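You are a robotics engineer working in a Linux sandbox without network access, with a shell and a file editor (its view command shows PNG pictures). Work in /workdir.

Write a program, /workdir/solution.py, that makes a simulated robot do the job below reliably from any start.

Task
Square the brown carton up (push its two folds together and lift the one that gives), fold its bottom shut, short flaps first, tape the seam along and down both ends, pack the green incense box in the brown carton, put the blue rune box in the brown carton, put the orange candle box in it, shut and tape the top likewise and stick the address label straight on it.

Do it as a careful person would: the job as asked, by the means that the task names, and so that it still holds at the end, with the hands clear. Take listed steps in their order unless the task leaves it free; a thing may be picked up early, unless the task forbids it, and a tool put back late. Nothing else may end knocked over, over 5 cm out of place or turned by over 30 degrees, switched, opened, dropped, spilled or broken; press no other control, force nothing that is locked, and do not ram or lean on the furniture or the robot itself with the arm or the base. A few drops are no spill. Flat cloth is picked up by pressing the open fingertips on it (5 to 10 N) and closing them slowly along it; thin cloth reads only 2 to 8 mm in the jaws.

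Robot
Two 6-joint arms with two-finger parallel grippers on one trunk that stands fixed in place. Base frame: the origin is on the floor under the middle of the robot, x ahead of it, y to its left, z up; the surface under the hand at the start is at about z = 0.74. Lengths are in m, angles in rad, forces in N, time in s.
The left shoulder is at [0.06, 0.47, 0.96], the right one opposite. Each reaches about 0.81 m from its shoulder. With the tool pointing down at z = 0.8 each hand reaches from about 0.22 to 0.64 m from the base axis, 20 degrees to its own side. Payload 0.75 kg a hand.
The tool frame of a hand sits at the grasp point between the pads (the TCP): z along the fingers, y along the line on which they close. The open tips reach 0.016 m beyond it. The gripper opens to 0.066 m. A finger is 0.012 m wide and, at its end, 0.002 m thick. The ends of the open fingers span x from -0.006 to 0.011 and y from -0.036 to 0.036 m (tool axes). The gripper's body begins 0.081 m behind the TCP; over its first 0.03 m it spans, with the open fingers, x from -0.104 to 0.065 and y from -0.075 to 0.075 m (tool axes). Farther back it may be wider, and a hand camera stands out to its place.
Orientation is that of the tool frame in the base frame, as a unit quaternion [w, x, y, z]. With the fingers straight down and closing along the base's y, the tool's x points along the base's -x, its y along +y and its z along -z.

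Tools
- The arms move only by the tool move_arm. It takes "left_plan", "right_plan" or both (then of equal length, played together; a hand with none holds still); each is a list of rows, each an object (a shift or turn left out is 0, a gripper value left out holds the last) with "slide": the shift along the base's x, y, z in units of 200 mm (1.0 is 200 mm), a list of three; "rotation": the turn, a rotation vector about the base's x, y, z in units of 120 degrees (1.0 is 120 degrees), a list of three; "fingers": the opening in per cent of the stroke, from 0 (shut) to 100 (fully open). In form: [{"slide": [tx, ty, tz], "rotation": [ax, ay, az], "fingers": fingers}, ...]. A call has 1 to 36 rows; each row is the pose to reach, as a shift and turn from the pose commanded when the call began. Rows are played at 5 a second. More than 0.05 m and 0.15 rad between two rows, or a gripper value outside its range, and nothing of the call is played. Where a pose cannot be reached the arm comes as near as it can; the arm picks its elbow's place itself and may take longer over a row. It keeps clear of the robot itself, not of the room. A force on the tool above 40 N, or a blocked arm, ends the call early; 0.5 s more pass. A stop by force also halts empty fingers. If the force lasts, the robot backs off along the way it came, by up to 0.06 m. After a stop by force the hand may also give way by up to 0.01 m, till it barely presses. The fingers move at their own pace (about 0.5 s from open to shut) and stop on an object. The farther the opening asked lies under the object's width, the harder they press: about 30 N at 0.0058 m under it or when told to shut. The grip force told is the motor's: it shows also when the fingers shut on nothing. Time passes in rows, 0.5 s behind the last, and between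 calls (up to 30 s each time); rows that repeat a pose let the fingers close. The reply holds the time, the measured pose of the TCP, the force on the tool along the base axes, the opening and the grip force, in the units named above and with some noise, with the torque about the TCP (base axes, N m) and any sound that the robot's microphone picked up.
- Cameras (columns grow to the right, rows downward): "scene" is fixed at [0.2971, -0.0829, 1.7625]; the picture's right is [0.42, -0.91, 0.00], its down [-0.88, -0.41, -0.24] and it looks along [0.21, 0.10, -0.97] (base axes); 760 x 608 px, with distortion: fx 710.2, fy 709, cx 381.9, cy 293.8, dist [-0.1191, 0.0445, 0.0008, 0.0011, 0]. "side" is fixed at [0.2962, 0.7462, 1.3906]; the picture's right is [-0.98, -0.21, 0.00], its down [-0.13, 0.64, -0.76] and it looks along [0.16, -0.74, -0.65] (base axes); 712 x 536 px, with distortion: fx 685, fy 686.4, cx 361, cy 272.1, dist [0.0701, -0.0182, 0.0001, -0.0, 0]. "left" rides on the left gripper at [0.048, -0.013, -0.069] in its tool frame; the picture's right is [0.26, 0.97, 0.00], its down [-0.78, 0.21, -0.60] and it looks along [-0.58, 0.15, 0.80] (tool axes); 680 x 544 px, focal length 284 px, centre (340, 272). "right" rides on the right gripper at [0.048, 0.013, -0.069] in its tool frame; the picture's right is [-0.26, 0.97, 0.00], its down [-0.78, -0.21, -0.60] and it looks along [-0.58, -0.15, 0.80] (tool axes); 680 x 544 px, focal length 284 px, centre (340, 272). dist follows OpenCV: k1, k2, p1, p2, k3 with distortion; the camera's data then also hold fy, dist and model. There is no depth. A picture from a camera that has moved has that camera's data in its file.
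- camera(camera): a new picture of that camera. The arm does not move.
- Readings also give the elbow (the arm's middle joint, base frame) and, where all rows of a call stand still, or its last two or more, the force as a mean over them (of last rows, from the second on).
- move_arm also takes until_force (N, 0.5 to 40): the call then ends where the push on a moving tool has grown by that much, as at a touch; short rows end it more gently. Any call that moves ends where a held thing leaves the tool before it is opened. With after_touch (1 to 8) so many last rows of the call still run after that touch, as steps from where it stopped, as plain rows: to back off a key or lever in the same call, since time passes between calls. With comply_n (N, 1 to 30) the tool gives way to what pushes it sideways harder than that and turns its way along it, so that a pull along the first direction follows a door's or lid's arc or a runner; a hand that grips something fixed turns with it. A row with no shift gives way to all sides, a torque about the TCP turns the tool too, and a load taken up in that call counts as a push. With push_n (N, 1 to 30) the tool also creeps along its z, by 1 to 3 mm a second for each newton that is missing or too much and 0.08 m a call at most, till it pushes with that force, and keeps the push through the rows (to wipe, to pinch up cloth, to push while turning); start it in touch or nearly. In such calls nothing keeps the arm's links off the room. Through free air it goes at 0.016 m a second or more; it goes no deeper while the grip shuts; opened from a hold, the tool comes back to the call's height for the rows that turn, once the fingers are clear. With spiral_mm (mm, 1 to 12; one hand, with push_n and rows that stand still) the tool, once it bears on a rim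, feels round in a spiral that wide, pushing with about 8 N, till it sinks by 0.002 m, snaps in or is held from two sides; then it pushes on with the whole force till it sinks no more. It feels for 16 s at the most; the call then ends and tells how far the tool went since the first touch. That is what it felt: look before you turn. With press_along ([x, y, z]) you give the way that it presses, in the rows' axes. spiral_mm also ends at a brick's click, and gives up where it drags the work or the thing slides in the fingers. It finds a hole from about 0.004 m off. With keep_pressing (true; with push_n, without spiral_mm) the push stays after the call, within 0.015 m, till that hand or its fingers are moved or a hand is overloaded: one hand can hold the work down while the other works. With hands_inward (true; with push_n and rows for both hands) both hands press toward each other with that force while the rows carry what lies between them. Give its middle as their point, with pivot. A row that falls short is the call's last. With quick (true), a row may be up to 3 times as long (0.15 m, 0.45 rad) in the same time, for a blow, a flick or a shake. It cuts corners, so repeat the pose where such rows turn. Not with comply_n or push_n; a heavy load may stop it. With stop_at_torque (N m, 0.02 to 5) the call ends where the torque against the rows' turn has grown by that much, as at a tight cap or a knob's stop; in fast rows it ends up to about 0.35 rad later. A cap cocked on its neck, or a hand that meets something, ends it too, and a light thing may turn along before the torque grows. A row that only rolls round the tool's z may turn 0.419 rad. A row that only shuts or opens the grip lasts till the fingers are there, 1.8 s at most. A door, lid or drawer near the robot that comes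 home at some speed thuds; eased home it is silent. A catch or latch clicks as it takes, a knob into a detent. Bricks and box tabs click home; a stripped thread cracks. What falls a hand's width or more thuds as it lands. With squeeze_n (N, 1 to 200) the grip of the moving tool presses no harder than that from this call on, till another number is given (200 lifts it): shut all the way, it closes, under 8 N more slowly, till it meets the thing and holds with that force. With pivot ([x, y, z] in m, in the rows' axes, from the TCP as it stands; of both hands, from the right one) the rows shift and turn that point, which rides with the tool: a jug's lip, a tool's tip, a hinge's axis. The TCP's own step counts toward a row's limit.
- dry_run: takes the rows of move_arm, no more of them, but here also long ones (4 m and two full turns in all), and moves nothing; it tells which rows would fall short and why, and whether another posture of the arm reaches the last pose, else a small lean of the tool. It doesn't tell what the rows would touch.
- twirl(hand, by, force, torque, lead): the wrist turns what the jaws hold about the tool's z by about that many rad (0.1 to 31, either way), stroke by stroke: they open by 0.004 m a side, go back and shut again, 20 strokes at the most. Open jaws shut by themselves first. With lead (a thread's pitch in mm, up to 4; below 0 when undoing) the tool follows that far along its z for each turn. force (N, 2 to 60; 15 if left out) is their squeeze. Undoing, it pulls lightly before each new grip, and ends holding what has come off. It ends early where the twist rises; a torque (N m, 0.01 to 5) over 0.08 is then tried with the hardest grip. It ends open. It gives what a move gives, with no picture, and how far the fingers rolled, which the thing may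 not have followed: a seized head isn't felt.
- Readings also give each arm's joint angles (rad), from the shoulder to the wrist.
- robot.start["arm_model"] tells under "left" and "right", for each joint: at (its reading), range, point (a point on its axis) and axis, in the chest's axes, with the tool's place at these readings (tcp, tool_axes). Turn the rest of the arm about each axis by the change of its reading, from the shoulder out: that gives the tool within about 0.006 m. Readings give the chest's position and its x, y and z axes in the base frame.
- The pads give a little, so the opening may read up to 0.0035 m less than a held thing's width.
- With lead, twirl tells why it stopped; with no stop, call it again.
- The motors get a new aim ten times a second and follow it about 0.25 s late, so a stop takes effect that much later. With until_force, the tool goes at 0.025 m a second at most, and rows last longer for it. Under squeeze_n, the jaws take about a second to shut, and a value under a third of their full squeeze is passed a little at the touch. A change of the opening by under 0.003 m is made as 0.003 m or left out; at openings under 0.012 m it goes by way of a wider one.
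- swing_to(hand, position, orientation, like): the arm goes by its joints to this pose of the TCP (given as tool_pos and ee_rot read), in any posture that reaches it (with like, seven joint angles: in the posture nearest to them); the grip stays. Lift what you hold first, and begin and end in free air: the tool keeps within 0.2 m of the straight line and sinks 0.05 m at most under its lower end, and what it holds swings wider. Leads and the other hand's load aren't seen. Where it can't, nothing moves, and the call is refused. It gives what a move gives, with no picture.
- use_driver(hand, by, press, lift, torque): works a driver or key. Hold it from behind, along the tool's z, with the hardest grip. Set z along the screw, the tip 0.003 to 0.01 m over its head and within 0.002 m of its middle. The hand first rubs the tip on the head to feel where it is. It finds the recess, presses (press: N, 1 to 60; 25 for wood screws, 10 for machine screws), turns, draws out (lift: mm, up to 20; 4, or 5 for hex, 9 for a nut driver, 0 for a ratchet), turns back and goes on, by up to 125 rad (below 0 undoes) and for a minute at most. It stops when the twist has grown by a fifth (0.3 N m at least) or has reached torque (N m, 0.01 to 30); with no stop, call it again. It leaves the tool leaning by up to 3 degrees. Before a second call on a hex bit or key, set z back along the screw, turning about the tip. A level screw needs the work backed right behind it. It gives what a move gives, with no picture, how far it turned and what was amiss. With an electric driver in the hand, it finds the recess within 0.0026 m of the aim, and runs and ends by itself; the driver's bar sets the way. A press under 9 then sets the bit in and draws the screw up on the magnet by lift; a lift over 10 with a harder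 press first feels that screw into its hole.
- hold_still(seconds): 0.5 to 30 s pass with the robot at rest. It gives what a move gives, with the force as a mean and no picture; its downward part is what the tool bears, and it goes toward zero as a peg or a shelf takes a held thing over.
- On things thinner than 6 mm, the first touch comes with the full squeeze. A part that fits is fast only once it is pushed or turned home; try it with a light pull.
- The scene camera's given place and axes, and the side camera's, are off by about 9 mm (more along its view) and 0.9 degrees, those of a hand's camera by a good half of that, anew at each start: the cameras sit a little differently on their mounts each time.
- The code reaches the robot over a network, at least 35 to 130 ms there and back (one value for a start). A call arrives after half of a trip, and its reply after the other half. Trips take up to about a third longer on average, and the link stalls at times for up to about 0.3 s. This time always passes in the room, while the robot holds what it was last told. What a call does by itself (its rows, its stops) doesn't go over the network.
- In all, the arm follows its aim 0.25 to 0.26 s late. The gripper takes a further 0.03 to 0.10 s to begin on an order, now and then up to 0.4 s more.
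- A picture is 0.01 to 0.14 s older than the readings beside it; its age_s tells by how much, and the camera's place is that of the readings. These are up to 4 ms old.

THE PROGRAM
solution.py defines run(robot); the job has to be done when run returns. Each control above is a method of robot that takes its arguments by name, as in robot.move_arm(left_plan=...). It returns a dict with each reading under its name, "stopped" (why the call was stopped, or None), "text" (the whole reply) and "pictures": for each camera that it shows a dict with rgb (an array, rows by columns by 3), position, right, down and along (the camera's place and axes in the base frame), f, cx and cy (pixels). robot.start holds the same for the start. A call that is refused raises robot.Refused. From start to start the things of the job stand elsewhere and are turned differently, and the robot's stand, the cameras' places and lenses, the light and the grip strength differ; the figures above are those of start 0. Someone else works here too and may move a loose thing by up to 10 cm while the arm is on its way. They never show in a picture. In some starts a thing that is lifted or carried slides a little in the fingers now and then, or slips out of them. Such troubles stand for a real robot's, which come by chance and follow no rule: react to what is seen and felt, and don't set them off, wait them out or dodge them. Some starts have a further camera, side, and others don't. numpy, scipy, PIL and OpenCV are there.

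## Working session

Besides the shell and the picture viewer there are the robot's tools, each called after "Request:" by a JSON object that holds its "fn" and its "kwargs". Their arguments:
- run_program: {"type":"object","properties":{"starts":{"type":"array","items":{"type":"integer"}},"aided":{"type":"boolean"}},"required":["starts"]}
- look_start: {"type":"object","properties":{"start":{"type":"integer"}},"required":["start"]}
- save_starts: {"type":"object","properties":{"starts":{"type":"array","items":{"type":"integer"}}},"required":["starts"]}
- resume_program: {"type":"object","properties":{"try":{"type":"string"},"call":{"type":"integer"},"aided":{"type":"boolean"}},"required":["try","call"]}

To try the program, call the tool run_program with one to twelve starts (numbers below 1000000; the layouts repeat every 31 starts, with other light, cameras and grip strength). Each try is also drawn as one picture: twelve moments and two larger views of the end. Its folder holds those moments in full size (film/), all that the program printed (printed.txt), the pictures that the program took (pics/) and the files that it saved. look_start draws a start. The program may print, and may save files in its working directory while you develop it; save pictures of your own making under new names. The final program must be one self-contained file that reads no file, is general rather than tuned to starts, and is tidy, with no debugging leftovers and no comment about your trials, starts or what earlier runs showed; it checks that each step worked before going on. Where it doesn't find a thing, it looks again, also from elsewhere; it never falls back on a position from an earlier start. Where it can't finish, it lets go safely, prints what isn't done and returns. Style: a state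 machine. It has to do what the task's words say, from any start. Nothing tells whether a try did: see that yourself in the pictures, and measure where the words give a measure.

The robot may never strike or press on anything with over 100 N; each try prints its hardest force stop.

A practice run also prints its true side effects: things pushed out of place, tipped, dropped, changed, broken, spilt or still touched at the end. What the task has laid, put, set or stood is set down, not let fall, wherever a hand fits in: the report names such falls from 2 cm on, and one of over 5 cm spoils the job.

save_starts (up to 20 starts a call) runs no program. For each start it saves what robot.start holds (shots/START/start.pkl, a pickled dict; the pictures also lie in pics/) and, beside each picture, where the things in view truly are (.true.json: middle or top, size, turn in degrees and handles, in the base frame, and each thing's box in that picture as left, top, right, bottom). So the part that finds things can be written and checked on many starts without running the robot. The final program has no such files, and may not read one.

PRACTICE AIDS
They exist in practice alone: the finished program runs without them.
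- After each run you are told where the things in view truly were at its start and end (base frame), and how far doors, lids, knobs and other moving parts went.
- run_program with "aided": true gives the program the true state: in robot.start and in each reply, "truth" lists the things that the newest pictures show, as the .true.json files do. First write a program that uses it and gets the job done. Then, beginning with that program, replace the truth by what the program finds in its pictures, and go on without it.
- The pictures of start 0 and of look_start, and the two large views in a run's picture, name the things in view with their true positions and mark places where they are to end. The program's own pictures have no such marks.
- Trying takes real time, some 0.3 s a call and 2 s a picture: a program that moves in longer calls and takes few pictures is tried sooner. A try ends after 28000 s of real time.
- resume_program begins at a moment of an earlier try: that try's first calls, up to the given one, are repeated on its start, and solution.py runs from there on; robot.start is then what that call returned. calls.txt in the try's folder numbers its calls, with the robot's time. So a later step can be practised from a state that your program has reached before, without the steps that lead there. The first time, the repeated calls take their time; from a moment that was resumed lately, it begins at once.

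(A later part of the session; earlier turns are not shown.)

```bash
cd /workdir && cat p/h_*.py p/i_*.py
```

```text
# ------------------------------------------------------------------ taping

ON_WALL, ON_TOP, DOWN_THE_END = HALF_LENGTH + ROLLER, BOARD - 0.0005 + ROLLER, -0.058
SLIPPING = (0.005, 0.001, 0.005, 0.02, 0.12, 0.02)      # spreads of a thing's pose between the fingers


def gun_grip(lean):
    """The tool in the gun's frame, holding the handle as near to the roll as leaves that free to turn."""
    return touch(Pose(), vec(-0.1865 + 0.0009 * lean, 0.032, -0.0245 + 0.0001 * abs(lean)), aim(0, lean, 180)).pose


def taping(top, grasp, low):
    """The gun hand's steps: up the right end and to the middle; on, down the left end at a low slope, and the cut."""
    def at(x, z, slope, ahead=0.0, down=0.0):
        gun = top @ Pose((x, 0, z), Rx(rad(-90)) @ Rz(rad(180 - slope)))
        return Step(gun @ grasp.inv(), top.R @ vec(ahead, 0, -down), grasp.p)

    first = [at(-ON_WALL - 0.02, DOWN_THE_END, 92), at(-ON_WALL, DOWN_THE_END, 92), at(-ON_WALL, DOWN_THE_END, 92, 4.5),
             at(-ON_WALL, 0, 92, 4.5), at(-0.125, 0.008, 92, 2), at(-0.123, 0.016, 92), at(-0.118, 0.021, 92),
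             at(-0.112, 0.021, 92), at(-0.108, ON_TOP, 92), at(-0.108, ON_TOP, 92, 0, 6), at(0, ON_TOP, 92, 0, 6)]
    second = [at(0.054, ON_TOP, 73 + low / 2 - 20, 0, 6), at(0.108, ON_TOP, low + 15, 0, 6), at(0.118, ON_TOP, low + 10, 0, 2),
              at(0.13, 0.012, low + 4), at(0.136, 0, low), at(0.134, -0.005, low), at(ON_WALL, -0.006, low),
              at(ON_WALL, -0.006, low, -5), at(ON_WALL, DOWN_THE_END, low, -5), at(ON_WALL, DOWN_THE_END, 68, -4),
              at(ON_WALL + 0.04, DOWN_THE_END, 68), at(ON_WALL + 0.045, 0.04, 70)]
    return first, second


def holding_shut(top, lean):
    """The other hand's steps: its open fingers press both long flaps down, one on either side of the seam."""
    def at(x, z, force=0.0):
        return touch(top, vec(x, 0, z), aim(180, lean), REAR_CORNER, -Z * force)

    return [at(0.05, 0.075), at(0.05, 0.05), at(0.05, 0.003, 15), at(0.06, 0.04), at(0.1, 0.05)]


def bracing(top, heading, lean):
    """Then it steadies the carton from the far flap, beside the tape."""
    def at(z, force=0.0):
        return touch(top, vec(-0.03, -0.058, z), aim(heading, lean), REAR_CORNER, -Z * force)

    return [at(0.035), at(0.003), at(0.003, 15), at(0.003), at(0.04)]


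class TapeWork(CartonWork):
    """Fetching the tape gun, taping the seam with it and putting it back."""

    def __init__(self, robot):
        super().__init__(robot)
        self.gun_home = None

    def regrasp(self, arm, views):
        """Learn from pictures how the thing in a hand lies between the fingers; tells how well they then agree."""
        held = Thing(arm.thing.name, arm.thing.parts, arm.grasp)
        held.put(arm.pose, SLIPPING)
        fit([held], views, self.things, (16, 8, 4, 2))
        share = agreement(held, views, self.things)
        if share > SURE * 0.8:
            arm.carry(arm.thing, arm.pose.inv() @ held.pose)
        return share

    def take(self, arm, thing, grasp, least):
        """Close a hand on a thing that it has been put around."""
        self.grip([arm], 0)
        if arm.width < least:
            raise Trouble(f"the {arm.hand} hand has missed the {thing.name}")
        arm.carry(thing, grasp)
        self.things.remove(thing)

    def release(self, arm, opening):
        arm.carry(None)
        self.grip([arm], opening)

    # -------------------------------------------------------------- the gun

    def leverage(self, postures):
        """The torque (N m) with which the gun's weight would twist it between the fingers in these postures."""
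        R = self.right.fk(postures).R
        return np.abs((np.cross(R @ self.right.load[1], Z) * R[..., 1]).sum(-1)) * self.gun.weight

    def carry_gun(self, posture):
        most = max(0.22, self.leverage(np.array([self.right.goal, posture])).max() + 0.015)
        self.travel(self.right, posture, allowed=lambda postures: self.leverage(postures).max() < most)

    def tipping(self, home, grasp, twist, towards, tilt):
        """Steps from over the lying gun to the lifted one. It is rolled onto its edge first, so that it hangs in line.

        Where the wrist cannot turn far enough, it is twisted a little about the grip.
        """
        home = home @ flat_pose(*grasp.inv().p[:2], rad(twist)) @ Pose(-grasp.inv().p * (1, 1, 0))
        corners, side = np.vstack([part.corners() for part in self.gun.parts]), Rz(rad(towards)) @ X
        pivot, steps = corners[np.argmax(corners @ (side - Z))], []
        for angle in np.linspace(0, rad(tilt), 6):
            gun = Pose(pivot, rv(np.cross(Z, side) * angle)) @ Pose(-pivot)
            gun = gun.moved(Z * (corners[:, 2].min() - (gun @ corners)[:, 2].min()))
            steps.append(Step(home @ gun @ grasp.inv()))
        back = unit((self.right.shoulder - steps[-1].pose.p) * (1, 1, 0))
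        return ([steps[0].moved(home.R @ vec(-0.005, 0, 0.055))] + steps
                + [steps[-1].moved(Z * 0.04 + back * 0.01), steps[-1].moved(Z * 0.1 + back * 0.03)])

    def gun_way(self, home, grasps):
        """The best way to take the gun from a pose, or lay it there, with one of these grasps."""
        arm, gun = self.right, self.gun
        solids, touchable = self.surroundings(gun, self.carton, *self.trays), [self.table] + solids_of(self.trays)
        held = np.vstack([part.placed(grasps[0]).balls() for part in gun.parts])

        def room(postures):
            return np.minimum(clearance(arm.cover(postures, 0.04), solids, touchable),
                              clearance(arm.cover(postures, 0.02, held), solids) + 0.005)

        def cost(k, twist, towards, tilt):
            return 0.03 * k + 0.005 * abs(twist) + 0.002 * abs(abs(towards) - 92) + 0.007 * abs(tilt - 60) + 0.03 * (towards > 0)

        options = around(range(len(grasps)), (0, 8, -8, 15, -15), (-92, -105, -80, 92, 105, 80), (60, 52, 45))
        way = best_way(arm, lambda k, *rest: self.tipping(home, grasps[k], *rest), options, room, cost)
        if way is None:
            raise Trouble("the tape gun is out of reach")
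        return way

    def fetching(self):
        """The best way to take the gun from where it lies, and the grasp that it gives."""
        grasps = [gun_grip(lean).inv() for lean in (-5, -15, 5)]
        way = self.gun_way(self.gun.pose, grasps)
        return way, grasps[way.option[0]]

    def take_gun(self):
        arm, gun = self.right, self.gun
        self.spot(gun)
        way, grasp = self.fetching()
        self.approach({arm: way}, 0.04)
        self.confirm(gun, arm)
        steps = self.tipping(gun.pose, grasp, *way.option[1:])
        self.follow({arm: [steps[1].toward(steps[0], 0.25)]}, 0.015)
        self.settle(arm)
        self.follow({arm: [steps[1].moved(-Z * 0.001)]}, 0.004)
        self.gun_home = gun.pose
        self.take(arm, gun, grasp, 0.012)
        arm.load = (Z * 4, grasp @ vec(-0.175, 0.04, 0))
        self.follow({arm: steps[2:-2]}, 0.01)
        arm.carry(gun, grasp)
        self.follow({arm: steps[-2:]}, 0.012)

    def put_gun_back(self):
        arm, gun = self.right, self.gun
        way = self.gun_way(self.gun_home, [arm.grasp])
        self.carry_gun(way.postures[-1])
        self.follow({arm: [way.steps[-2], way.steps[-3].moved(Z * 0.012)]}, 0.02)
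        self.settle(arm)
        self.follow({arm: way.steps[-3:-2]}, 0.004)
        arm.load = (Z * 4, arm.grasp @ vec(-0.175, 0.04, 0))
        self.follow({arm: way.steps[-4:0:-1]}, 0.01)
        laid = arm.aim @ arm.grasp
        gun.put(flat_pose(*laid.p[:2], laid.yaw))
        self.release(arm, 0.04)
        self.follow({arm: way.steps[:1]})
        self.things.append(gun)
        self.rest(arm)

    # -------------------------------------------------------------- the seam

    def taping_ways(self, top, grasp):
        """Ways for the gun hand, and for the other one holding and bracing, with the carton's top at that pose."""
        left, right, carton = self.left, self.right, self.carton
        held, right.held = right.held, None
        try:
            tape = self.plan(right, lambda low: sum(taping(top, grasp, low), []), around((25, 32, 40)), strays(25, [0.005]),
                             moving=[carton])
        finally:
            right.held = held
        hold = self.plan(left, partial(holding_shut, top), around((50, 58, 42)), strays(50, [0.004]), moving=[carton],
                         opening=STROKE)
        brace = self.plan(left, partial(bracing, top), around((135, 150, 120), (58, 50, 66)), strays((135, 58), (0.003, 0.004)),
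                          moving=[carton])
        return tape, hold, brace

    def taping_ease(self, footing, grasp):
        """How well taping goes with the carton there, up to 1; below 0 it does not."""
        try:
            ways = self.taping_ways(self.tilted(footing, 0) @ Pose(Z * HEIGHT / 2), grasp)
        except Trouble:
            return -1.0
        return min(min(ease(way.postures) / 0.15, way.room / 0.012, 1.0) for way in ways)

    def taping_station(self, grasp):
        """The best place for the carton to be taped."""
        places = {flat_pose(max(0.435, self.edge + 0.08) + x, y - 0.06, rad(150 + turn)): abs(x) + abs(y) + abs(turn) * 0.003
                  for x, y, turn in around((0, 0.025), (0, -0.03, 0.03), (0, 8, -8))}
        return max(places, key=lambda footing: self.taping_ease(footing, grasp) - places[footing])

    def tape(self):
        left, right, carton = self.left, self.right, self.carton
        tape, hold, _ = self.taping_ways(carton.top, right.grasp)
        self.carry_gun(tape.postures[0])
        self.settle(right)
        self.regrasp(right, [self.picture(right.camera), self.picture(self.scene)])
        tape, hold, brace = self.taping_ways(carton.top, right.grasp)
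        self.approach({left: hold}, STROKE)
        self.confirm(carton)
        first, second = taping(carton.top, right.grasp, *tape.option)
        holds, braces = holding_shut(carton.top, *hold.option), bracing(carton.top, *brace.option)
        self.follow({left: holds[1:3]}, 0.006)
        carton.expect(**{name: (90, 0) for name in carton.FLAPS})
        self.follow({right: first[:1]})
        self.settle(right)
        self.follow({right: first[1:]}, 0.007)
        self.follow({left: holds[3:]}, opening=0)
        self.travel(left, brace.postures[0], 0)
        self.follow({left: braces[1:3]}, 0.008)
        self.follow({right: second}, 0.007)
        self.follow({left: braces[3:]}, 0.01)


# ------------------------------------------------------------------ packing and labelling

FLOOR = -HEIGHT + 0.0045        # of the carton's inside, from its top
BERTHS = {"green incense box": (0, 0.048), "blue rune box": (-0.042, -0.02), "orange candle box": (0.048, -0.02)}


def box_grip(box, lean, roll, along):
    """The tool in a box's frame, holding it across its width."""
    return touch(Pose(), vec(along, 0, box.parts[0].half[2] - 0.017), aim(0, lean, roll)).pose


def label_grip(frame, x, z, pitch, roll):
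    """The fingertips, one over the other, at a place along a label's frame."""
    return touch(frame, vec(x, 0, z), aim(0, 90 - pitch, roll))


class PackWork(TapeWork):
    """Putting the boxes into the carton and the label onto it."""

    def stowing(self, arm, box, grasp):
        """The best way to set a box, held so, down at its berth in the carton; None if there is none."""
        half, (x, y), top = box.parts[0].half, BERTHS[box.name], self.carton.top

        def make(tilt, pitch, turn, shift, sideways):
            R = Rx(rad(tilt)) @ Ry(rad(pitch)) @ Rz(rad(turn))
            down = Step(top @ Pose((x + shift, y + sideways, FLOOR + np.abs(R[2]) @ half + 0.002), R) @ grasp.inv())
            above = down.moved(Z * 0.075 - top.R @ Y * y * 0.3)
            return [above.moved(Z * 0.06), above, down.moved(Z * 0.02), down]

        solids, opening = self.obstacles(), 2 * half[1] + 0.008
        options = around((0, 8, 16, 24, -8, -16), (0, 7, -7), (0, 180), (0, 0.01, -0.01), (0, -0.006 * np.sign(y)))
        return best_way(arm, make, options, lambda q: clearance(arm.cover(q, opening), solids),
                        strays((0, 0, 0, 0, 0), (0.002, 0.008, 0, 2, 4)), least=-0.002, enough=0.007)

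    def pick(self, box):
        self.spot(box)
        arm, half = self.arm_for(box), box.parts[0].half
        grips = around((10, 20, 0, 30), (0, 180), (0, -half[0] * 0.35))
        stowings = {grip: self.stowing(arm, box, box_grip(box, *grip).inv()) for grip in grips}

        def make(turn, *grip):
            step = Step(box.pose @ Pose(R=Rz(rad(turn))) @ box_grip(box, *grip))
            return [step.moved(Z * 0.04), step, step.moved(Z * 0.05).backed(0.05)]

        turns = (0, 180) if half[0] > half[1] else (0, 90, 180, 270)
        way = self.plan(arm, make, [(turn, *grip) for turn in turns for grip in grips if stowings[grip]],
                        lambda turn, *grip: 0.2 - stowings[grip].merit + 0.001 * grip[0] + abs(grip[2]),
                        enough=0.008, opening=STROKE, moving=[box], touching=self.trays)
        self.approach({arm: way}, STROKE)
        self.confirm(box, arm)
        steps = make(*way.option)
        self.follow({arm: [steps[1].moved(Z * 0.022)]}, 0.012)
        self.settle(arm)
        self.follow({arm: steps[1:2]}, 0.007)
        self.take(arm, box, box_grip(box, *way.option[1:]).inv(), 2 * half[1] - 0.008)
        self.follow({arm: [steps[1].moved(Z * 0.03), steps[2]]}, 0.012)

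    def stow(self, arm):
        box, carton = arm.thing, self.carton
        way = self.stowing(arm, box, arm.grasp)
        if way is None:
            raise Trouble(f"there is no way into the carton for the {box.name}")
        self.approach({arm: way}, None)
        self.confirm(carton)
        self.follow({arm: way.steps[1:2]}, 0.015)
        self.settle(arm)
        self.follow({arm: way.steps[2:]}, 0.008)
        placed = carton.top.inv() @ arm.aim @ arm.grasp
        self.release(arm, 2 * box.parts[0].half[1] + 0.008)
        self.follow({arm: way.steps[2::-1]}, 0.015)
        carton.contents[box] = flat_pose(*placed.p[:2], placed.yaw, FLOOR + box.parts[0].half[2])
        self.watch(**{name: (carton.flap(name), 6) for name in carton.FLAPS})

    # -------------------------------------------------------------- the label

    def sticking(self, turn, side, pitch, roll):
        """The left hand's steps to lay the hanging label on the carton, far end first, and to let go of it."""
        frame = self.carton.top @ flat_pose(0, 0.028 * side, rad(turn), BOARD)
        arc = [(LABEL_LENGTH / 2 - math.sqrt(0.01 - z * z), z) for z in (0.05, 0.03, 0.013)]
        return frame, [label_grip(frame, x, z, pitch, roll) for x, z in [(-0.02, 0.11), (-0.02, 0.068)] + arc
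                       + [(-0.075, 0.016), (-0.12, 0.06)]]

    def label(self):
        left, right, feeder = self.left, self.right, self.feeder
        self.spot(feeder)

        def peeling(pitch, roll):
            return [label_grip(feeder.pose, x, z, pitch, roll) for x, z in (
                (-0.08, 0.02), (-0.07, 0), (-0.044, 0), (-0.046, 0.03), (-0.05, 0.06), (-0.06, 0.1), (-0.09, 0.15))]

        peel = self.plan(left, peeling, around((30, 22, 40), (90, -90)), strays((30, 0), (0.005, 0)), opening=0.02,
                         touching=[feeder])
        self.approach({left: peel}, 0.02)
        self.confirm(feeder, left)
        steps = peeling(*peel.option)
        self.follow({left: steps[1:2]}, 0.01)
        self.settle(left)
        self.follow({left: steps[2:3]}, 0.006)
        self.grip([left], 0)
        self.follow({left: steps[3:]}, 0.006)

        lay = self.plan(left, lambda *option: self.sticking(*option, *peel.option)[1], around((180, 0), (1, -1)),
                        touching=[self.carton])
        frame, steps = self.sticking(*lay.option, *peel.option)
        self.approach({left: lay}, None)
        self.confirm(self.carton)
        self.follow({left: steps[1:-2]}, 0.005)

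        def dab(x, heading, lean):
            return [touch(frame, vec(x, 0, z), aim(heading, lean), REAR_CORNER, -Z * force)
                    for z, force in ((0.03, 0), (0, 0), (0, 6), (0, 6), (0, 0), (0.012, 0))]

        press = self.plan(right, partial(dab, 0.04), around((180, 150, 210, 120, 90), (45, 35, 55)), strays((180, 45), (0.001, 0.003)),
                          touching=[self.carton], other=left.balls())
        self.approach({right: press}, 0)
        self.follow({right: press.steps[1:4]}, 0.008)
        self.grip([left], 0.012)
        self.follow({left: steps[-2:]}, 0.006)
        self.rest(left)
        self.follow({right: press.steps[4:] + [step for x in (0.01, -0.02, -0.048) for step in dab(x, *press.option)[1:]]}, 0.008)
```

```bash
cd /workdir && cat p/j_*.py p/z_*.py off.py
```

```text
# ------------------------------------------------------------------ the job

class State(Enum):
    SURVEY = "find the things"
    LINE_UP = "line the flat carton up"
    SQUARE = "square the carton"
    STAND = "stand the carton up"
    TURN = "turn the carton"
    SHORT_FLAPS = "fold the short flaps"
    LONG_FLAPS = "fold the long flaps"
    TAKE_GUN = "take the tape gun"
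    TAPE = "tape the seam"
    PUT_GUN = "put the tape gun back"
    TIP_OVER = "tip the carton over"
    SPREAD = "spread the top flaps"
    PICK = "pick a box up"
    STOW = "put a box into the carton"
    LABEL = "stick the label on"
    RECOVER = "let go and look again"
    DONE = "done"


class Job(PackWork):
    """The state machine. Each state acts and looks at the outcome; what is seen decides on the next state."""

    def __init__(self, robot):
        super().__init__(robot)
        self.surveyed = self.taped = self.labelled = False
        self.goal = None                # footing that the carton is to be turned to
        self.visits = Counter()

    @property
    def unpacked(self):
        return [box for box in self.boxes if box not in self.carton.contents]

    def unspread(self):
        return next((names for names in (("far", "near"), ("left", "right")) if max(map(self.carton.flap, names)) > -25), None)

    def at_station(self, state):
        """That state if the carton stands well for it, else a turn."""
        self.goal = self.station()
        shift, turn = self.footing.gap(self.goal)
        return state if shift < 0.03 and turn < rad(9) else State.TURN

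    def at_taping_station(self):
        grasp = self.fetching()[1]
        if self.footing.gap(self.station())[1] > rad(40) and self.taping_ease(self.footing, grasp) > 0.5:
            return State.TAKE_GUN
        self.goal = self.taping_station(grasp)
        return State.TURN

    def due(self):
        """The state that comes next, by what is known of the things."""
        carton, holder = self.carton, next((arm for arm in self.arms if arm.thing), None)
        if not self.surveyed:
            return State.SURVEY
        if holder and holder.thing is self.gun:
            return State.PUT_GUN if self.taped else State.TAPE
        if holder:
            return State.STOW
        if carton.skew < 65:
            return State.SQUARE if carton.skew > 20 or self.lined_up() else State.LINE_UP
        if carton.lying:
            return State.STAND
        if carton.bottom_shut and self.unpacked:
            return self.at_station(State.SPREAD if self.unspread() else State.PICK)
        if not self.taped:
            if min(carton.flap("left"), carton.flap("right")) < 58:
                return self.at_station(State.SHORT_FLAPS)
            if min(carton.flap("near"), carton.flap("far")) < 35:
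                return self.at_station(State.LONG_FLAPS)
            return self.at_taping_station()
        if not carton.bottom_shut:
            return self.at_station(State.TIP_OVER)
        return State.DONE if self.labelled else State.LABEL

    def do(self, state):
        {State.SURVEY: self.begin, State.LINE_UP: self.line_up, State.SQUARE: self.square, State.STAND: self.stand,
         State.TURN: lambda: self.turn(self.goal), State.SHORT_FLAPS: self.fold_short_flaps,
         State.LONG_FLAPS: self.fold_long_flaps, State.TAKE_GUN: self.take_gun, State.TAPE: self.seal,
         State.PUT_GUN: self.end_taping, State.TIP_OVER: self.turn_over, State.SPREAD: lambda: self.spread(self.unspread()),
         State.PICK: lambda: self.pick(self.unpacked[0]), State.STOW: lambda: self.stow(self.left if self.left.thing else self.right),
         State.LABEL: self.finish, State.RECOVER: self.recover}[state]()

    def begin(self):
        for arm in self.arms:
            self.swing(arm, arm.q - vec(0, 0.03, 0, 0, 0, 0))
        self.rest()
        self.survey()
        self.surveyed = True

    def seal(self):
        self.tape()
        self.taped = True

    def end_taping(self):
        self.put_gun_back()
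        self.watch(near=(90, 15), far=(90, 15))

    def turn_over(self):
        self.tip_over()
        self.taped = False

    def finish(self):
        self.label()
        self.labelled = True

    def recover(self):
        for arm in self.arms:
            if not arm.thing:
                if arm.width > 0.001:
                    self.grip([arm], min(STROKE, arm.width + 0.02))
                self.withdraw(arm)
        if self.surveyed:
            self.watch(**{name: (self.carton.flap(name), 25) for name in self.carton.FLAPS})

    def run(self):
        state = self.due()
        while state is not State.DONE:
            self.visits[state] += 1
            if self.visits[state] > 9:
                print("Not done: I could not", state.value)
                break
            try:
                self.do(state)
                state = self.due()
            except Trouble as trouble:
                print(f"Trouble as I tried to {state.value}: {trouble}")
                state = State.RECOVER
        self.rest()


def run(robot):
    Job(robot).run()


# ---- debugging aids (development builds only)
import base64, io, pickle, time, traceback, zlib
np.set_printoptions(precision=4, suppress=True, linewidth=170)
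_LOG = open('log.txt', 'w')
def log(*a): print(*a, file=_LOG); _LOG.flush()
REC, TRUTH, LIVE, CALL0, RESUME, OPT = [], {}, set(), [0], None, {'stop': None, 'side': False, 'hook': None}
def ncall(): return CALL0[0] + len(REC)
def _see(r):
    if 'truth' in r:
        LIVE.clear()
        for t in r['truth']: TRUTH[t['name']] = t; LIVE.add(t['name']); SEEN[t['name']] = ncall()
SEEN = {}
_call = Body.call
def _dcall(self, name, **kw):
    try: r = _call(self, name, **kw)
    except Trouble as e: REC.append((name, None, {})); log('  #%d' % ncall(), e); raise
    REC.append((name, kw.get('camera'), {k: v for k, v in r.items() if k not in ('pictures', 'text')}))
    _see(r)
    if r.get('stopped'): log('  #%d STOP' % ncall(), r['stopped'][:150])
    for k in r:
        if ('reach' in k or 'hear' in k) and r[k]: log('  #%d' % ncall(), k, r[k])
    return r
Body.call = _dcall
def tground(t, turn=0): return flat_pose(t['centre'][0], t['centre'][1], rad(t['yaw'] + turn))
def mm(v): return '(' + ','.join('%.0f' % (x * 1e3) for x in v) + ')'
def true_carton(since=0):
    T = {n: t for n, t in TRUTH.items() if n.startswith('brown carton') and 'inside' not in n}; W = ['left', 'right', 'front', 'back']
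    live = [n for n in T if SEEN[n] >= ncall() - since or n in LIVE]
    if len(live) < 3: return None
    walls = sorted([n for n in T if n.endswith('wall')], key=lambda n: -SEEN[n])
    th = 90 if not walls else 180 - T[walls[0]]['now'] if 'back' in walls[0] else T[walls[0]]['now']
    c, pts, fl = Carton(), {}, {}
    for end, s in (('bottom', 1), ('top', -1)):
        fl[end] = [T.get(f'brown carton {w} {end} flap', {'now': 0})['now'] for w in W]; c.form.value[:] = [th] + fl[end]; S = c.shape()
        for i, w in enumerate(W):
            pts['brown carton' if w == 'front' else f'brown carton {w} wall'] = S[i].pose.p; pts[f'brown carton {w} {end} flap'] = S[4 + i].pose.p * (1, 1, s)
    a, d = np.array([pts[n] for n in live]), np.array([T[n]['centre'] for n in live])
    R = Rotation.align_vectors(d - d.mean(0), a - a.mean(0))[0].as_matrix()
    return Pose(d.mean(0) - R @ a.mean(0), R) @ Pose(-X * WIDTH / 2 * math.cos(rad(th))), th, fl
def report(j, since=3):
    c = j.carton; s = f"M {mm(c.middle.p)} h{deg(c.ground.yaw):.0f} " + ' '.join('%.0f' % v for v in c.form.value); t = true_carton(since)
    if t:
        P, th, fl = t; tilt = deg(math.acos(min(1, np.abs(P.R[2]).max()))); f = fl['top' if c.bottom_shut else 'bottom']; o = fl['bottom' if c.bottom_shut else 'top']
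        if c.bottom_shut: f = [f[0], f[1], f[3], f[2]]
        s += f" | T d{mm(c.middle.p - P.p)} dh{deg(wrap(c.ground.yaw - P.yaw)):.1f} tilt{tilt:.0f} {th:.0f} " + ' '.join('%.0f' % v for v in f) + ' / ' + ' '.join('%.0f' % v for v in o)
    return s
def st(a): return f"{a.hand[0]} tip{mm(a.pose @ TIP)} err{mm(a.pose @ TIP - a.aim @ TIP)} w{a.width * 1e3:.1f}"
def _wrap(cls, name, after):
    f = getattr(cls, name)
    def g(self, *a, **k):
        r = f(self, *a, **k); after(self, r, *a, **k); return r
    setattr(cls, name, g)
SHARES = []
_wrap(Cell, 'track', lambda j, r, th, *a, **k: SHARES.append(r))
_wrap(Cell, 'confirm', lambda j, r, th, *a: NOTES.append('cf%.2f' % SHARES[-1]))
_wrap(Cell, 'watch', lambda j, r, **k: NOTES.append('w%.2f' % SHARES[-1]))
_wrap(Body, 'feel', lambda j, r, *a: NOTES.append('feel' + mm(r.values())))
_wrap(TapeWork, 'regrasp', lambda j, r, *a: NOTES.append('rg%.2f' % r))
NOTES = []
class _P(pickle.Pickler):
    def persistent_id(s, o):
        if o is s.robot: return 'robot'
        if isinstance(o, type) and globals().get(o.__name__) is o and o.__module__ == Pose.__module__: return o.__name__
class _U(pickle.Unpickler):
    def persistent_load(s, n): return s.robot if n == 'robot' else globals()[n]
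def checkpoint(j, name):
    with open('ck_%04d_%s.pkl' % (ncall(), name), 'wb') as f: p = _P(f, 4); p.robot = j.robot; p.dump((ncall(), j.__dict__, TRUTH, SEEN))
_do = Job.do
class Halt(BaseException): pass
def _ddo(self, state):
    if OPT['stop'] and OPT['stop'](self, state): checkpoint(self, state.name); raise Halt
    checkpoint(self, state.name); n = ncall(); NOTES.clear()
    try: _do(self, state)
    except Trouble as e:
        tb = traceback.extract_tb(e.__traceback__); log(f'{n} {state.name} TROUBLE #{ncall()} {e}', [f.name for f in tb[1:] if f.name not in ('g', 'do', '<lambda>')][-3:], *NOTES, 'last%.2f' % (SHARES or [0])[-1], report(self)); raise
    log(f'{n} {state.name}', *NOTES, report(self))
Job.do = _ddo
def side(j):
    try: j.call('camera', camera='side')
    except Trouble: j.call('camera', camera='scene')
def restore(robot):
    u = _U(io.BytesIO(zlib.decompress(base64.b64decode(RESUME)))); u.robot = robot; n, d, T, S = u.load(); CALL0[0] = n; TRUTH.update(T); SEEN.update(S)
    class Blank:
        start = None
    j = Job.__new__(Job); keep = Body.__init__; Body.__init__ = lambda s, r: None; Job.__init__(j, robot); Body.__init__ = keep; j.__dict__.update(d)
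    for old, new in zip([j.gun, j.feeder, j.leaflet] + j.boxes, [make_gun(), make_feeder(), make_leaflet()] + [make_box(n) for n in BOXES]): old.parts = new.parts
    return j
def run(robot):
    _see(robot.start); j = restore(robot) if RESUME else Job(robot)
    try: (OPT['hook'] or Job.run)(j)
    except Halt: pass
    except Exception: log(traceback.format_exc())
    finally: checkpoint(j, 'END'); pickle.dump(({k: v for k, v in robot.start.items() if k not in ('pictures', 'text')}, REC), open('rec.pkl', 'wb')); log('calls', ncall(), 'cpu %.0f' % time.process_time())
"""offline feasibility: the job with ideal outcomes on the true layouts"""
exec(open('/workdir/core.py').read())
import traceback
def layout(n):
    f=f'/workdir/v/lay{n}.pkl'
    if not os.path.exists(f):
        s=shot(n); b=Cell(Still(s)); v=View(b.scene,s['pictures']['scene'],b.arms); e=table_edge(v); b.edge=e
        ok=b.search(b.leaflet,[v],(e+0.47,0),0.15,np.radians(np.r_[-36:37:6])); g=b.leaflet.ground
        T=truth(n); P={}
        for th in b.boxes+[b.feeder,b.gun,b.carton]+b.trays:
            if TNAME.get(th.name,th.name) in T: th.put(true_ground(th,T))
            else:
                sh=b.search(th,[v],(0.5,0),0.7); print(n,'perceived',th.name,round(sh,2))
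                if th is b.carton: b.orient_flat_carton(v)
            b.things.append(th); P[th.name]=(*th.ground.p[:2],th.ground.yaw)
        pickle.dump((e,g.p[0],g.p[1],g.yaw,ok,P,{k:x for k,x in s.items() if k!='pictures'}),open(f,'wb'))
    return pickle.load(open(f,'rb'))
TURN={'brown carton':180,'label feeder':90}; TNAME={'label feeder':'address label','tape gun':'red tape gun'}
def true_ground(th,T):
    g=tground(T[TNAME.get(th.name,th.name)],TURN.get(th.name,0))
    return g@Pose((0.141,-0.05,0)) if th.name=='tape gun' else g
START=shot(6)
class Ideal(Job):
    def __init__(s,n):
        s.lay=layout(n); super().__init__(Still(dict(s.lay[6],pictures=START['pictures']))); s.notes=[]
        for a in s.arms: a.camera.mount=MOUNT[a.hand]
    def sync(s,opening=None,arms=()):
        for a in s.arms: a.read=a.goal.copy()
        for a in arms:
            if opening is not None: a.width=max(opening,0.0035) if opening==0 else opening
    def swing(s,a,q): a.command(q); s.sync()
    def play(s,plans,opening=None,**k):
        for a,p in plans.items(): a.command(*p[-1])
        s.sync(opening,plans)
    def take(s,arm,thing,grasp,least): super().take(arm,thing,grasp,0); arm.width=least+0.007
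    def feel(s,steps,h,p): return {a:0. for a in steps}
    def picture(s,c): return None
    def confirm(s,*a): pass
    def regrasp(s,*a): return 1
    def spot(s,t): s.visit(s.arm_for(t),t.centre)
    def watch(s,**angles):
        s.carton.expect(**angles); s.carton.expect(); n=[len(s.glance(a,s.carton.middle.p+Z*0.03,0.38,-75,38)) for a in s.arms if not a.thing]
        if 0 in n: s.notes.append('noview')
    def survey(s):
        e,x,y,yaw,ok,T,_=s.lay; s.edge=e; s.leaflet.put(flat_pose(x,y,yaw)); s.things=[s.leaflet]
        for th in s.boxes+[s.feeder,s.gun,s.carton]+s.trays: th.put(flat_pose(*T[th.name])); s.things.append(th)
    def plan(s,*a,**k):
        w=super().plan(*a,**k); s.ws.append((a[0].hand[0],w.option,round(ease(w.postures),2),round(w.room*1e3))); return w
_bw=best_way; WHY=[]
def best_way(arm,make,options,room,*a,**k):
    w=_bw(arm,make,options,room,*a,**k)
    if w is None: WHY[:]=[arm,make,options,room]
    return w
_cl=clearance; LAST=[]
def clearance(*a): LAST[:]=a; return _cl(*a)
def culprit():
    (m,r),solids,touch_,other=(list(LAST)+[(),None])[:4] if len(LAST)==2 else (list(LAST)+[None])[:4]; best=(9,)
    for sol,f in [(x,0) for x in solids]+[(x,FINGERTIPS) for x in touch_]:
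        d=(sol.distance(m)-r); d[:,:f]=9; i,k=np.unravel_index(d.argmin(),d.shape)
        if d[i,k]<best[0]: best=(d[i,k],f'ball {k-28} vs {sol.colour} {sol.pose.p.round(2)} {d[i,k]*1e3:.0f}')
    return best[1]
def why(n=4):
    arm,make,options,room=WHY; out=[]
    for o in options:
        st=make(*o); poses=[x.pose for x in st[:1]+filled(st,[3]*len(st))]
        for b in(1,-1):
            q=arm.ik(poses,b); m=np.c_[q-RANGE[:,0],RANGE[:,1]-q,np.abs(q[:,4])-STRAIGHT_WRIST]; i,k=np.unravel_index(m.argmin(),m.shape); e=ease(q); r=room(q) if e>-0.3 else np.array([-1.])
            out.append((min(e,0.05)+min(r.min(),0.005)*10,f'   {o} bend {b} ease {e:.2f} at {i/3:.1f}/{len(st)} {"lo hi st".split()[k//6]}{k%6} room {r.min()*1e3:.0f} at {r.argmin()/3:.1f} '+(culprit() if e>-0.3 else '')))
    for x in sorted(out,reverse=True)[:n]: print(x[1])
_gw=Job.gun_way
def gun_way(s,*a):
    w=_gw(s,*a); s.ws.append(('gun',w.option,round(ease(w.postures),2),round(w.room*1e3))); return w
Job.gun_way=gun_way
_b=Cell(Still(START)); MOUNT={a.hand:a.camera.mount for a in _b.arms}
def go(n,verbose=False,upto=None,job=None):
    j=job or Ideal(n); j.ws=[]; seq=[]; t0=time.process_time(); st=None
    try:
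        for i in range(45):
            st=j.due()
            if st is State.DONE or (upto and upto(j,st)): break
            j.ws=[]; WHY.clear(); t=time.process_time(); j.do(st); seq.append(st.name)
            if verbose: print(st.name,'%.1fs'%(time.process_time()-t),j.ws[-4:],j.notes); j.notes=[]
    except Trouble as e:
        tb=traceback.extract_tb(e.__traceback__); print(n,'FAIL',len(seq),st.name,e,[f.name+':'+str(f.lineno) for f in tb[2:]][-4:]); WHY and why(4 if verbose else 1); return j
    if not upto: print(n,st.name,len(seq),'%.0fs'%(time.process_time()-t0),set(j.notes))
    return j
if __name__=='__main__':
    ns=[int(x) for x in sys.argv[1:]]
    for n in ns: go(n,len(ns)==1)
```

```bash
cd /workdir && cat p/c_*.py
```

```text
# ------------------------------------------------------------------ sight

# Colours as hue (degrees) with its tolerance and a range of strength, in log ratios against neutral grey.
COLOURS = {"card": (54, 26, 0.2, 0.75), "tape": (58, 22, 0.62, 2.0), "orange": (57, 18, 0.85, 3.0),
           "red": (8, 22, 0.55, 3.0), "blue": (-112, 35, 0.35, 3.0), "green": (140, 25, 0.62, 3.0)}
SHADES = {"white": (1.26, 9), "grey": (0.65, 1.45), "dark": (-1, 0.76)}        # lightness against the table's


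def soft(value, width):
    """0 well below zero, 1 well above."""
    return np.clip(0.5 + value / width, 0, 1)


class Camera:
    """A camera, and what is learnt about how it truly sits on its mount."""

    def __init__(self, name, arm=None):
        self.name, self.arm = name, arm
        scale = 0.55 if arm else 1.0
        self.error = Guess(np.zeros(6), vec(0.006, 0.006, 0.01, 0.011, 0.011, 0.011) * scale)
        self.mount = None


class View:
    """One picture, with the arms' readings at its time."""

    def __init__(self, camera, picture, arms):
        self.camera, self.readings = camera, {arm: (arm.read, arm.width) for arm in arms}
        u, _, v = np.linalg.svd(np.column_stack([picture["right"], picture["down"], picture["along"]]))
        self.mount = Pose(picture["position"], u @ v)
        if camera.arm:
            camera.mount = self.mount = camera.arm.told.fk(camera.arm.read).inv() @ self.mount
        self.focal, self.centre = vec(picture["f"], picture.get("fy", picture["f"])), vec(picture["cx"], picture["cy"])
        self.dist = picture.get("dist", np.zeros(5))
        self.rgb = cv2.GaussianBlur(np.asarray(picture["rgb"], np.float32), (0, 0), 0.6)
        self.size = vec(self.rgb.shape[1], self.rgb.shape[0])
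        self.light = self.rgb.max(axis=2) / 255
        tint = -np.diff(np.log(cv2.GaussianBlur(self.rgb, (0, 0), 0.7) + 4), axis=2)
        greyish = (np.abs(tint - (0.05, 0.13)) < (0.11, 0.22)).all(axis=2) & (self.light > 0.3) & (self.light < 0.95)
        plenty = greyish.sum() > 3000
        tint -= np.median(tint[greyish], axis=0) if plenty else np.float32((0.06, 0.12))
        self.light /= np.percentile(self.light[greyish], 40) if plenty else 0.5
        self.strength, self.hue = cv2.cartToPolar(tint[..., 0].copy(), tint[..., 1].copy(), angleInDegrees=True)
        self.masks = {}

    def guesses(self):
        arm = self.camera.arm
        return [self.camera.error] + ([arm.offsets, arm.mounting] if arm else [])

    @property
    def pose(self):
        arm, pose = self.camera.arm, self.mount @ self.camera.error.pose
        return arm.fk(self.readings[arm][0] + arm.offsets.value) @ pose if arm else pose

    def mask(self, colour):
        """How well each pixel has that colour, from 0 to 1."""
        if colour not in self.masks:
            if colour in COLOURS:
                hue, tolerance, low, high = COLOURS[colour]
                fits = (soft(tolerance - np.abs(wrap(self.hue - hue, 360)), 12) * soft(self.strength - low, 0.12)
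                        * soft(high - self.strength, 0.2) * soft(self.light - 0.34, 0.16))
            else:
                low, high = SHADES[colour]
                fits = (soft(self.light - low, 0.14) * soft(high - self.light, 0.14)
                        * soft((0.4 if colour == "dark" else 0.17) - self.strength, 0.1))
            self.masks[colour] = fits.astype(np.float32)
        return self.masks[colour]

    def project(self, points, pose=None):
        """Pixels of points; what is behind the camera or far to its side lands far outside the picture."""
        pose = pose or self.pose
        local = (points - pose.p) @ pose.R
        xy = local[..., :2] / np.maximum(local[..., 2:], 1e-4)
        x, y, (k1, k2, p1, p2, k3) = xy[..., 0], xy[..., 1], self.dist
        r = np.minimum(x * x + y * y, 1.3 * ((self.size / 2 / self.focal) ** 2).sum())
        gain = 1 + r * (k1 + r * (k2 + r * k3))
        bent = np.stack([x * gain + 2 * p1 * x * y + p2 * (r + 2 * x * x),
                         y * gain + 2 * p2 * x * y + p1 * (r + 2 * y * y)], -1)
        return np.clip(bent * self.focal + self.centre, -1e4, 1e4)

    def shows(self, points, pose=None):
        """Which points are in the picture and not hidden by the arms."""
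        pose = pose or self.pose
        pixels = self.project(points, pose)
        free = ((pixels > 4) & (pixels < self.size - 5)).all(-1)
        rays, reach = unit(points - pose.p), np.linalg.norm(points - pose.p, axis=-1)
        for arm, (read, width) in self.readings.items():
            middles, radii = arm.cover((read + arm.offsets.value)[None], width)
            own = arm is self.camera.arm
            middles = middles[0] - (self.pose @ self.camera.error.pose.inv() if own else pose).p
            room = (middles ** 2).sum(1) - (radii + (0.002 if own else 0.006)) ** 2
            along = rays[free] @ middles[room > 2e-4].T
            free[free] = ((along < np.sqrt(room[room > 2e-4])) | (along > reach[free][:, None])).all(1)
        return free

    @staticmethod
    def sample(image, pixels):
        return cv2.remap(image, pixels.astype(np.float32), None, cv2.INTER_LINEAR, borderMode=cv2.BORDER_REPLICATE)


class Outline:
    """Points on the edges of a thing that should show in a view, and where the picture has them."""

    def __init__(self, view, thing, others=(), parts=None, step=0.008):
        self.view, self.thing = view, thing
        solids, pose = thing.solids(), view.pose
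        parts = [i for i, solid in enumerate(solids) if solid.colour] if parts is None else parts
        edges = [solids[i].edges(step) for i in parts]
        self.part = np.repeat(parts, [len(points) for points, _ in edges])
        self.local = np.vstack([points for points, _ in edges])
        along = np.vstack([directions @ solids[i].pose.R.T for i, (_, directions) in zip(parts, edges)])
        points = self.points(solids)
        solids = solids + list(others)

        def cast(targets):
            hits = [solid.hit(pose.p, unit(targets - pose.p)) for solid in solids]
            first, index = np.argmin([depth for depth, _ in hits], axis=0), np.arange(len(targets))
            return (np.array([depth for depth, _ in hits])[first, index], np.array([n for _, n in hits])[first, index],
                    first)

        reach = np.linalg.norm(points - pose.p, axis=1)
        seen = view.shows(points, pose) & (cast(points)[0] > reach - 0.0015)
        self.keep(seen)
        points, along, reach = points[seen], along[seen], reach[seen]
        aside = unit(np.cross(points - pose.p, along)) * (reach * 1.2 / view.focal[0])[:, None]
        (depth_a, normal_a, solid_a), (depth_b, normal_b, solid_b) = cast(points + aside), cast(points - aside)
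        colours, own = np.array([str(solid.colour) for solid in solids]), len(solids) - len(others)
        mine_a, mine_b = [np.isfinite(depth) & (first < own) & (colours[first] == colours[self.part])
                          for depth, first in ((depth_a, solid_a), (depth_b, solid_b))]
        step_in_depth = np.abs(np.minimum(depth_a, 9) - np.minimum(depth_b, 9)) > 0.012
        real = (mine_a != mine_b) | (mine_a & (step_in_depth | (np.abs((normal_a * normal_b).sum(1)) < 0.9)))
        self.keep(real)
        self.pixels, self.rim = view.project(points[real], pose), (mine_a != mine_b)[real]
        tangent = unit(view.project(points[real] + along[real] * 0.001, pose) - self.pixels)
        self.normal = tangent[:, ::-1] * (1, -1)
        outward = view.project((points + aside * np.where(mine_a, -1, 1)[:, None])[real], pose) - self.pixels
        self.normal *= np.sign((self.normal * outward).sum(1))[:, None]
        self.colour, self.zoom = colours[self.part], np.maximum(1, view.focal[0] / 950 / reach[real])
        self.offset = self.clarity = np.zeros(len(self.pixels))

    def keep(self, which):
        self.part, self.local = self.part[which], self.local[which]

    def points(self, solids):
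        R, p = np.array([solid.pose.R for solid in solids]), np.array([solid.pose.p for solid in solids])
        return (R[self.part] @ self.local[..., None])[..., 0] + p[self.part]

    def match(self, reach):
        """Look across each edge for a step that has the thing's colour on its inner side.

        The reach either way is in pixels or, where the edge is near the camera, in millimetres.
        """
        if not len(self.pixels):
            return self
        reach = reach * self.zoom[:, None]
        steps = np.arange(-math.ceil(reach.max()) - 3, math.ceil(reach.max()) + 4)
        line = self.pixels[:, None] + self.normal[:, None] * steps[:, None]
        side = (self.normal[:, ::-1] * (1, -1))[:, None]
        profile = sum(View.sample(self.view.rgb, line + side * shift) for shift in (-1.5, 0, 1.5)) / 3
        change = profile[:, 2:] - profile[:, :-2]
        grey = change.mean(axis=2, keepdims=True)
        edge = np.sqrt(grey[..., 0] ** 2 + 2.5 * ((change - grey) ** 2).sum(axis=2))
        member = np.zeros(line.shape[:2])
        for colour in set(self.colour):
            member[self.colour == colour] = View.sample(self.view.mask(colour), line[self.colour == colour])
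        inner, outer, here = member[:, :-6], member[:, 6:], edge[:, 2:-2]
        gate = np.where(self.rim[:, None], (0.1 + 0.9 * inner) * (1 - 0.7 * outer), 0.1 + 0.5 * np.maximum(inner, outer))
        peak = (here >= edge[:, 1:-3]) & (here >= edge[:, 3:-1])
        merit = peak * gate * here / (here + 10) * np.exp(-0.5 * (steps[3:-3] / reach) ** 2) * (abs(steps[3:-3]) < reach + 1)
        best, index = merit.argmax(1), np.arange(len(merit))
        before, top, after = (edge[index, best + k] for k in (1, 2, 3))
        self.offset = steps[3:-3][best] + np.clip(0.5 * (after - before) / (2 * top - before - after + 1e-6), -0.5, 0.5)
        self.offset, self.clarity = self.offset / self.zoom, soft(merit[index, best] - 0.14, 0.14)
        return self

    def misses(self, points):
        return ((self.view.project(points) - self.pixels) * self.normal).sum(1) / self.zoom - self.offset


def solids_of(things, but=None):
    return [solid for thing in things if thing is not but for solid in thing.solids()]


def fit(sought, views, things, reaches, calibrate=False):
    """Adjust the sought things till their edges lie on those in the pictures, looking ever less far for these.

    The other things may hide parts of them. To calibrate is to adjust the arms and cameras along with them.
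    """
    guesses = dict.fromkeys(guess for owner in sought + (views if calibrate else []) for guess in owner.guesses())
    sightings = list(itertools.product(views, sought))
    free = [(guess, i) for guess in guesses for i in np.flatnonzero(guess.spread)]
    spread = np.array([guess.spread[i] for guess, i in free])
    for reach in reaches:
        others = {thing: solids_of(things, thing) for thing in sought}
        outlines = [Outline(view, thing, others[thing]).match(reach) for view, thing in sightings]
        outlines = [outline for outline in outlines if len(outline.pixels) > 5]
        sightings = [(outline.view, outline.thing) for outline in outlines]
        if not outlines:
            return
        trust = np.concatenate([o.clarity * (o.rim | (reach <= 6)) / (1 + len(o.pixels) / 60) for o in outlines])

        points = [outline.points(outline.thing.solids()) for outline in outlines]
        errors, columns = [outline.misses(p) for outline, p in zip(outlines, points)], []
        for guess, i in free:
            guess.value[i] += guess.spread[i] * 1e-3
            moved = {thing: thing.solids() for thing in {o.thing for o in outlines} if guess in thing.guesses()}
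            columns.append(np.concatenate([o.misses(o.points(moved[o.thing])) if o.thing in moved else
                                           o.misses(p) if guess in o.view.guesses() else error
                                           for o, p, error in zip(outlines, points, errors)]))
            guess.value[i] -= guess.spread[i] * 1e-3
        error, move = np.concatenate(errors), np.zeros(len(free))
        J = (np.array(columns) - error).T * 1e3
        stray = np.array([guess.value[i] - guess.expected[i] for guess, i in free]) / spread
        for scale in np.geomspace(reach, max(0.7, reach / 5), 6):
            weight = trust / (1 + ((error + J @ move) / scale) ** 2) ** 2 / max(1.0, reach / 3) ** 2
            move = -np.linalg.solve(J.T @ (J * weight[:, None]) + np.eye(len(free)), J.T @ (weight * error) + stray)
        for (guess, i), change in zip(free, move * spread):
            guess.value[i] += change


def agreement(thing, views, things, parts=None):
    """The share of a thing's rim, as it should show in these views, that the pictures bear out."""
    outlines = [Outline(view, thing, solids_of(things, thing), parts).match(3) for view in views]
    borne_out = sum((outline.clarity * outline.rim * (np.abs(outline.offset) < 3)).sum() for outline in outlines)
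    return borne_out / max(sum(outline.rim.sum() for outline in outlines), 20)


def from_above(view, middle, half, z, cell):
    """The points of a level square, rows along x and columns along y, and their pixels."""
    ticks = np.arange(-round(half / cell), round(half / cell) + 1) * cell
    points = np.stack(np.broadcast_arrays(middle[0] + ticks[:, None], middle[1] + ticks, z), -1)
    return points, view.project(points)


def table_edge(view, cell=0.005):
    """How far ahead of the robot the grey of the table begins."""
    points, pixels = from_above(view, (0.3, 0), 0.6, TABLE, cell)
    grey, shown = View.sample(view.mask("grey"), pixels), view.shows(points)
    rise = ((grey[4:] - grey[:-4]) * shown[4:] * shown[:-4]).sum(1)
    ahead = points[2:-2, 0, 0]
    return ahead[np.argmax(np.convolve(rise, np.ones(3), "same") * (ahead > 0.17) * (ahead < 0.43))]


def candidates(thing, view, around, reach, yaws, others, edge, count=3, cell=0.004):
    """Ground poses within reach of a point at which the thing's colours best cover those of the picture.

    What other solids cover, or lies off the table's edge, counts neither way.
    """
    solids = [solid.placed(thing.rest) for solid in thing.shape() if solid.colour]
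    corners = [solid.corners() for solid in solids]
    pivot = np.vstack(corners).mean(0) * (1, 1, 0)
    level, eye = np.vstack(corners)[:, 2].mean(), view.pose.p
    size = max(np.linalg.norm((points - pivot)[:, :2], axis=1).max() for points in corners) * 1.4 + 0.03
    points, pixels = from_above(view, around, reach + size, level, cell)
    free = np.ones(view.light.shape, np.uint8)
    for solid in others:
        cv2.fillConvexPoly(free, cv2.convexHull(np.int32(view.project(solid.corners()))), 0)
    on_table = points[..., 0] + (points[..., 0] - eye[0]) * (level - TABLE) / (eye[2] - level) > edge
    shown = view.shows(points) * on_table * View.sample(free, pixels)
    side, colours = 2 * round(size / cell) + 1, [solid.colour for solid in solids]
    maps = {colour: (shown * (2 * View.sample(view.mask(colour), pixels) - 1)).astype(np.float32) for colour in colours}
    scores = []
    for yaw in yaws:
        stamp = np.zeros((side, side), np.uint8)
        for k in np.argsort([points[:, 2].max() for points in corners]):
            placed = (corners[k] - pivot) @ Rz(yaw).T + (around[0], around[1], 0)
            cast = eye + (placed - eye) * ((level - eye[2]) / (placed[:, 2:] - eye[2]))
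            hull = cv2.convexHull(np.int32(((cast[:, :2] - around[:2]) / cell + side // 2)[:, ::-1] * 8))
            cv2.fillConvexPoly(stamp, hull, list(maps).index(colours[k]) + 1, shift=3)
        ring = (cv2.dilate(stamp, np.ones((7, 7), np.uint8)) > 0) & (stamp == 0)
        score = 0
        for k, image in enumerate(maps.values()):
            inside = stamp == k + 1
            kernel = (inside - 0.5 * ring * inside.sum() / ring.sum()) / np.count_nonzero(stamp)
            score = score + cv2.matchTemplate(image, kernel.astype(np.float32), cv2.TM_CCORR) / 1.5
        scores.append(score)
    scores, found = np.array(scores), []
    offsets = (np.arange(scores.shape[1]) - scores.shape[1] // 2) * cell
    for _ in range(count):
        k, i, j = np.unravel_index(scores.argmax(), scores.shape)
        ground = flat_pose(around[0] + offsets[i], around[1] + offsets[j], yaws[k]) @ Pose(-pivot)
        found.append((float(scores[k, i, j]), ground))
        alike = np.abs(wrap(np.asarray(yaws) - yaws[k], thing.symmetry)) < 0.4
        scores[alike, max(0, i - 8):i + 9, max(0, j - 8):j + 9] = -9
    return found
```

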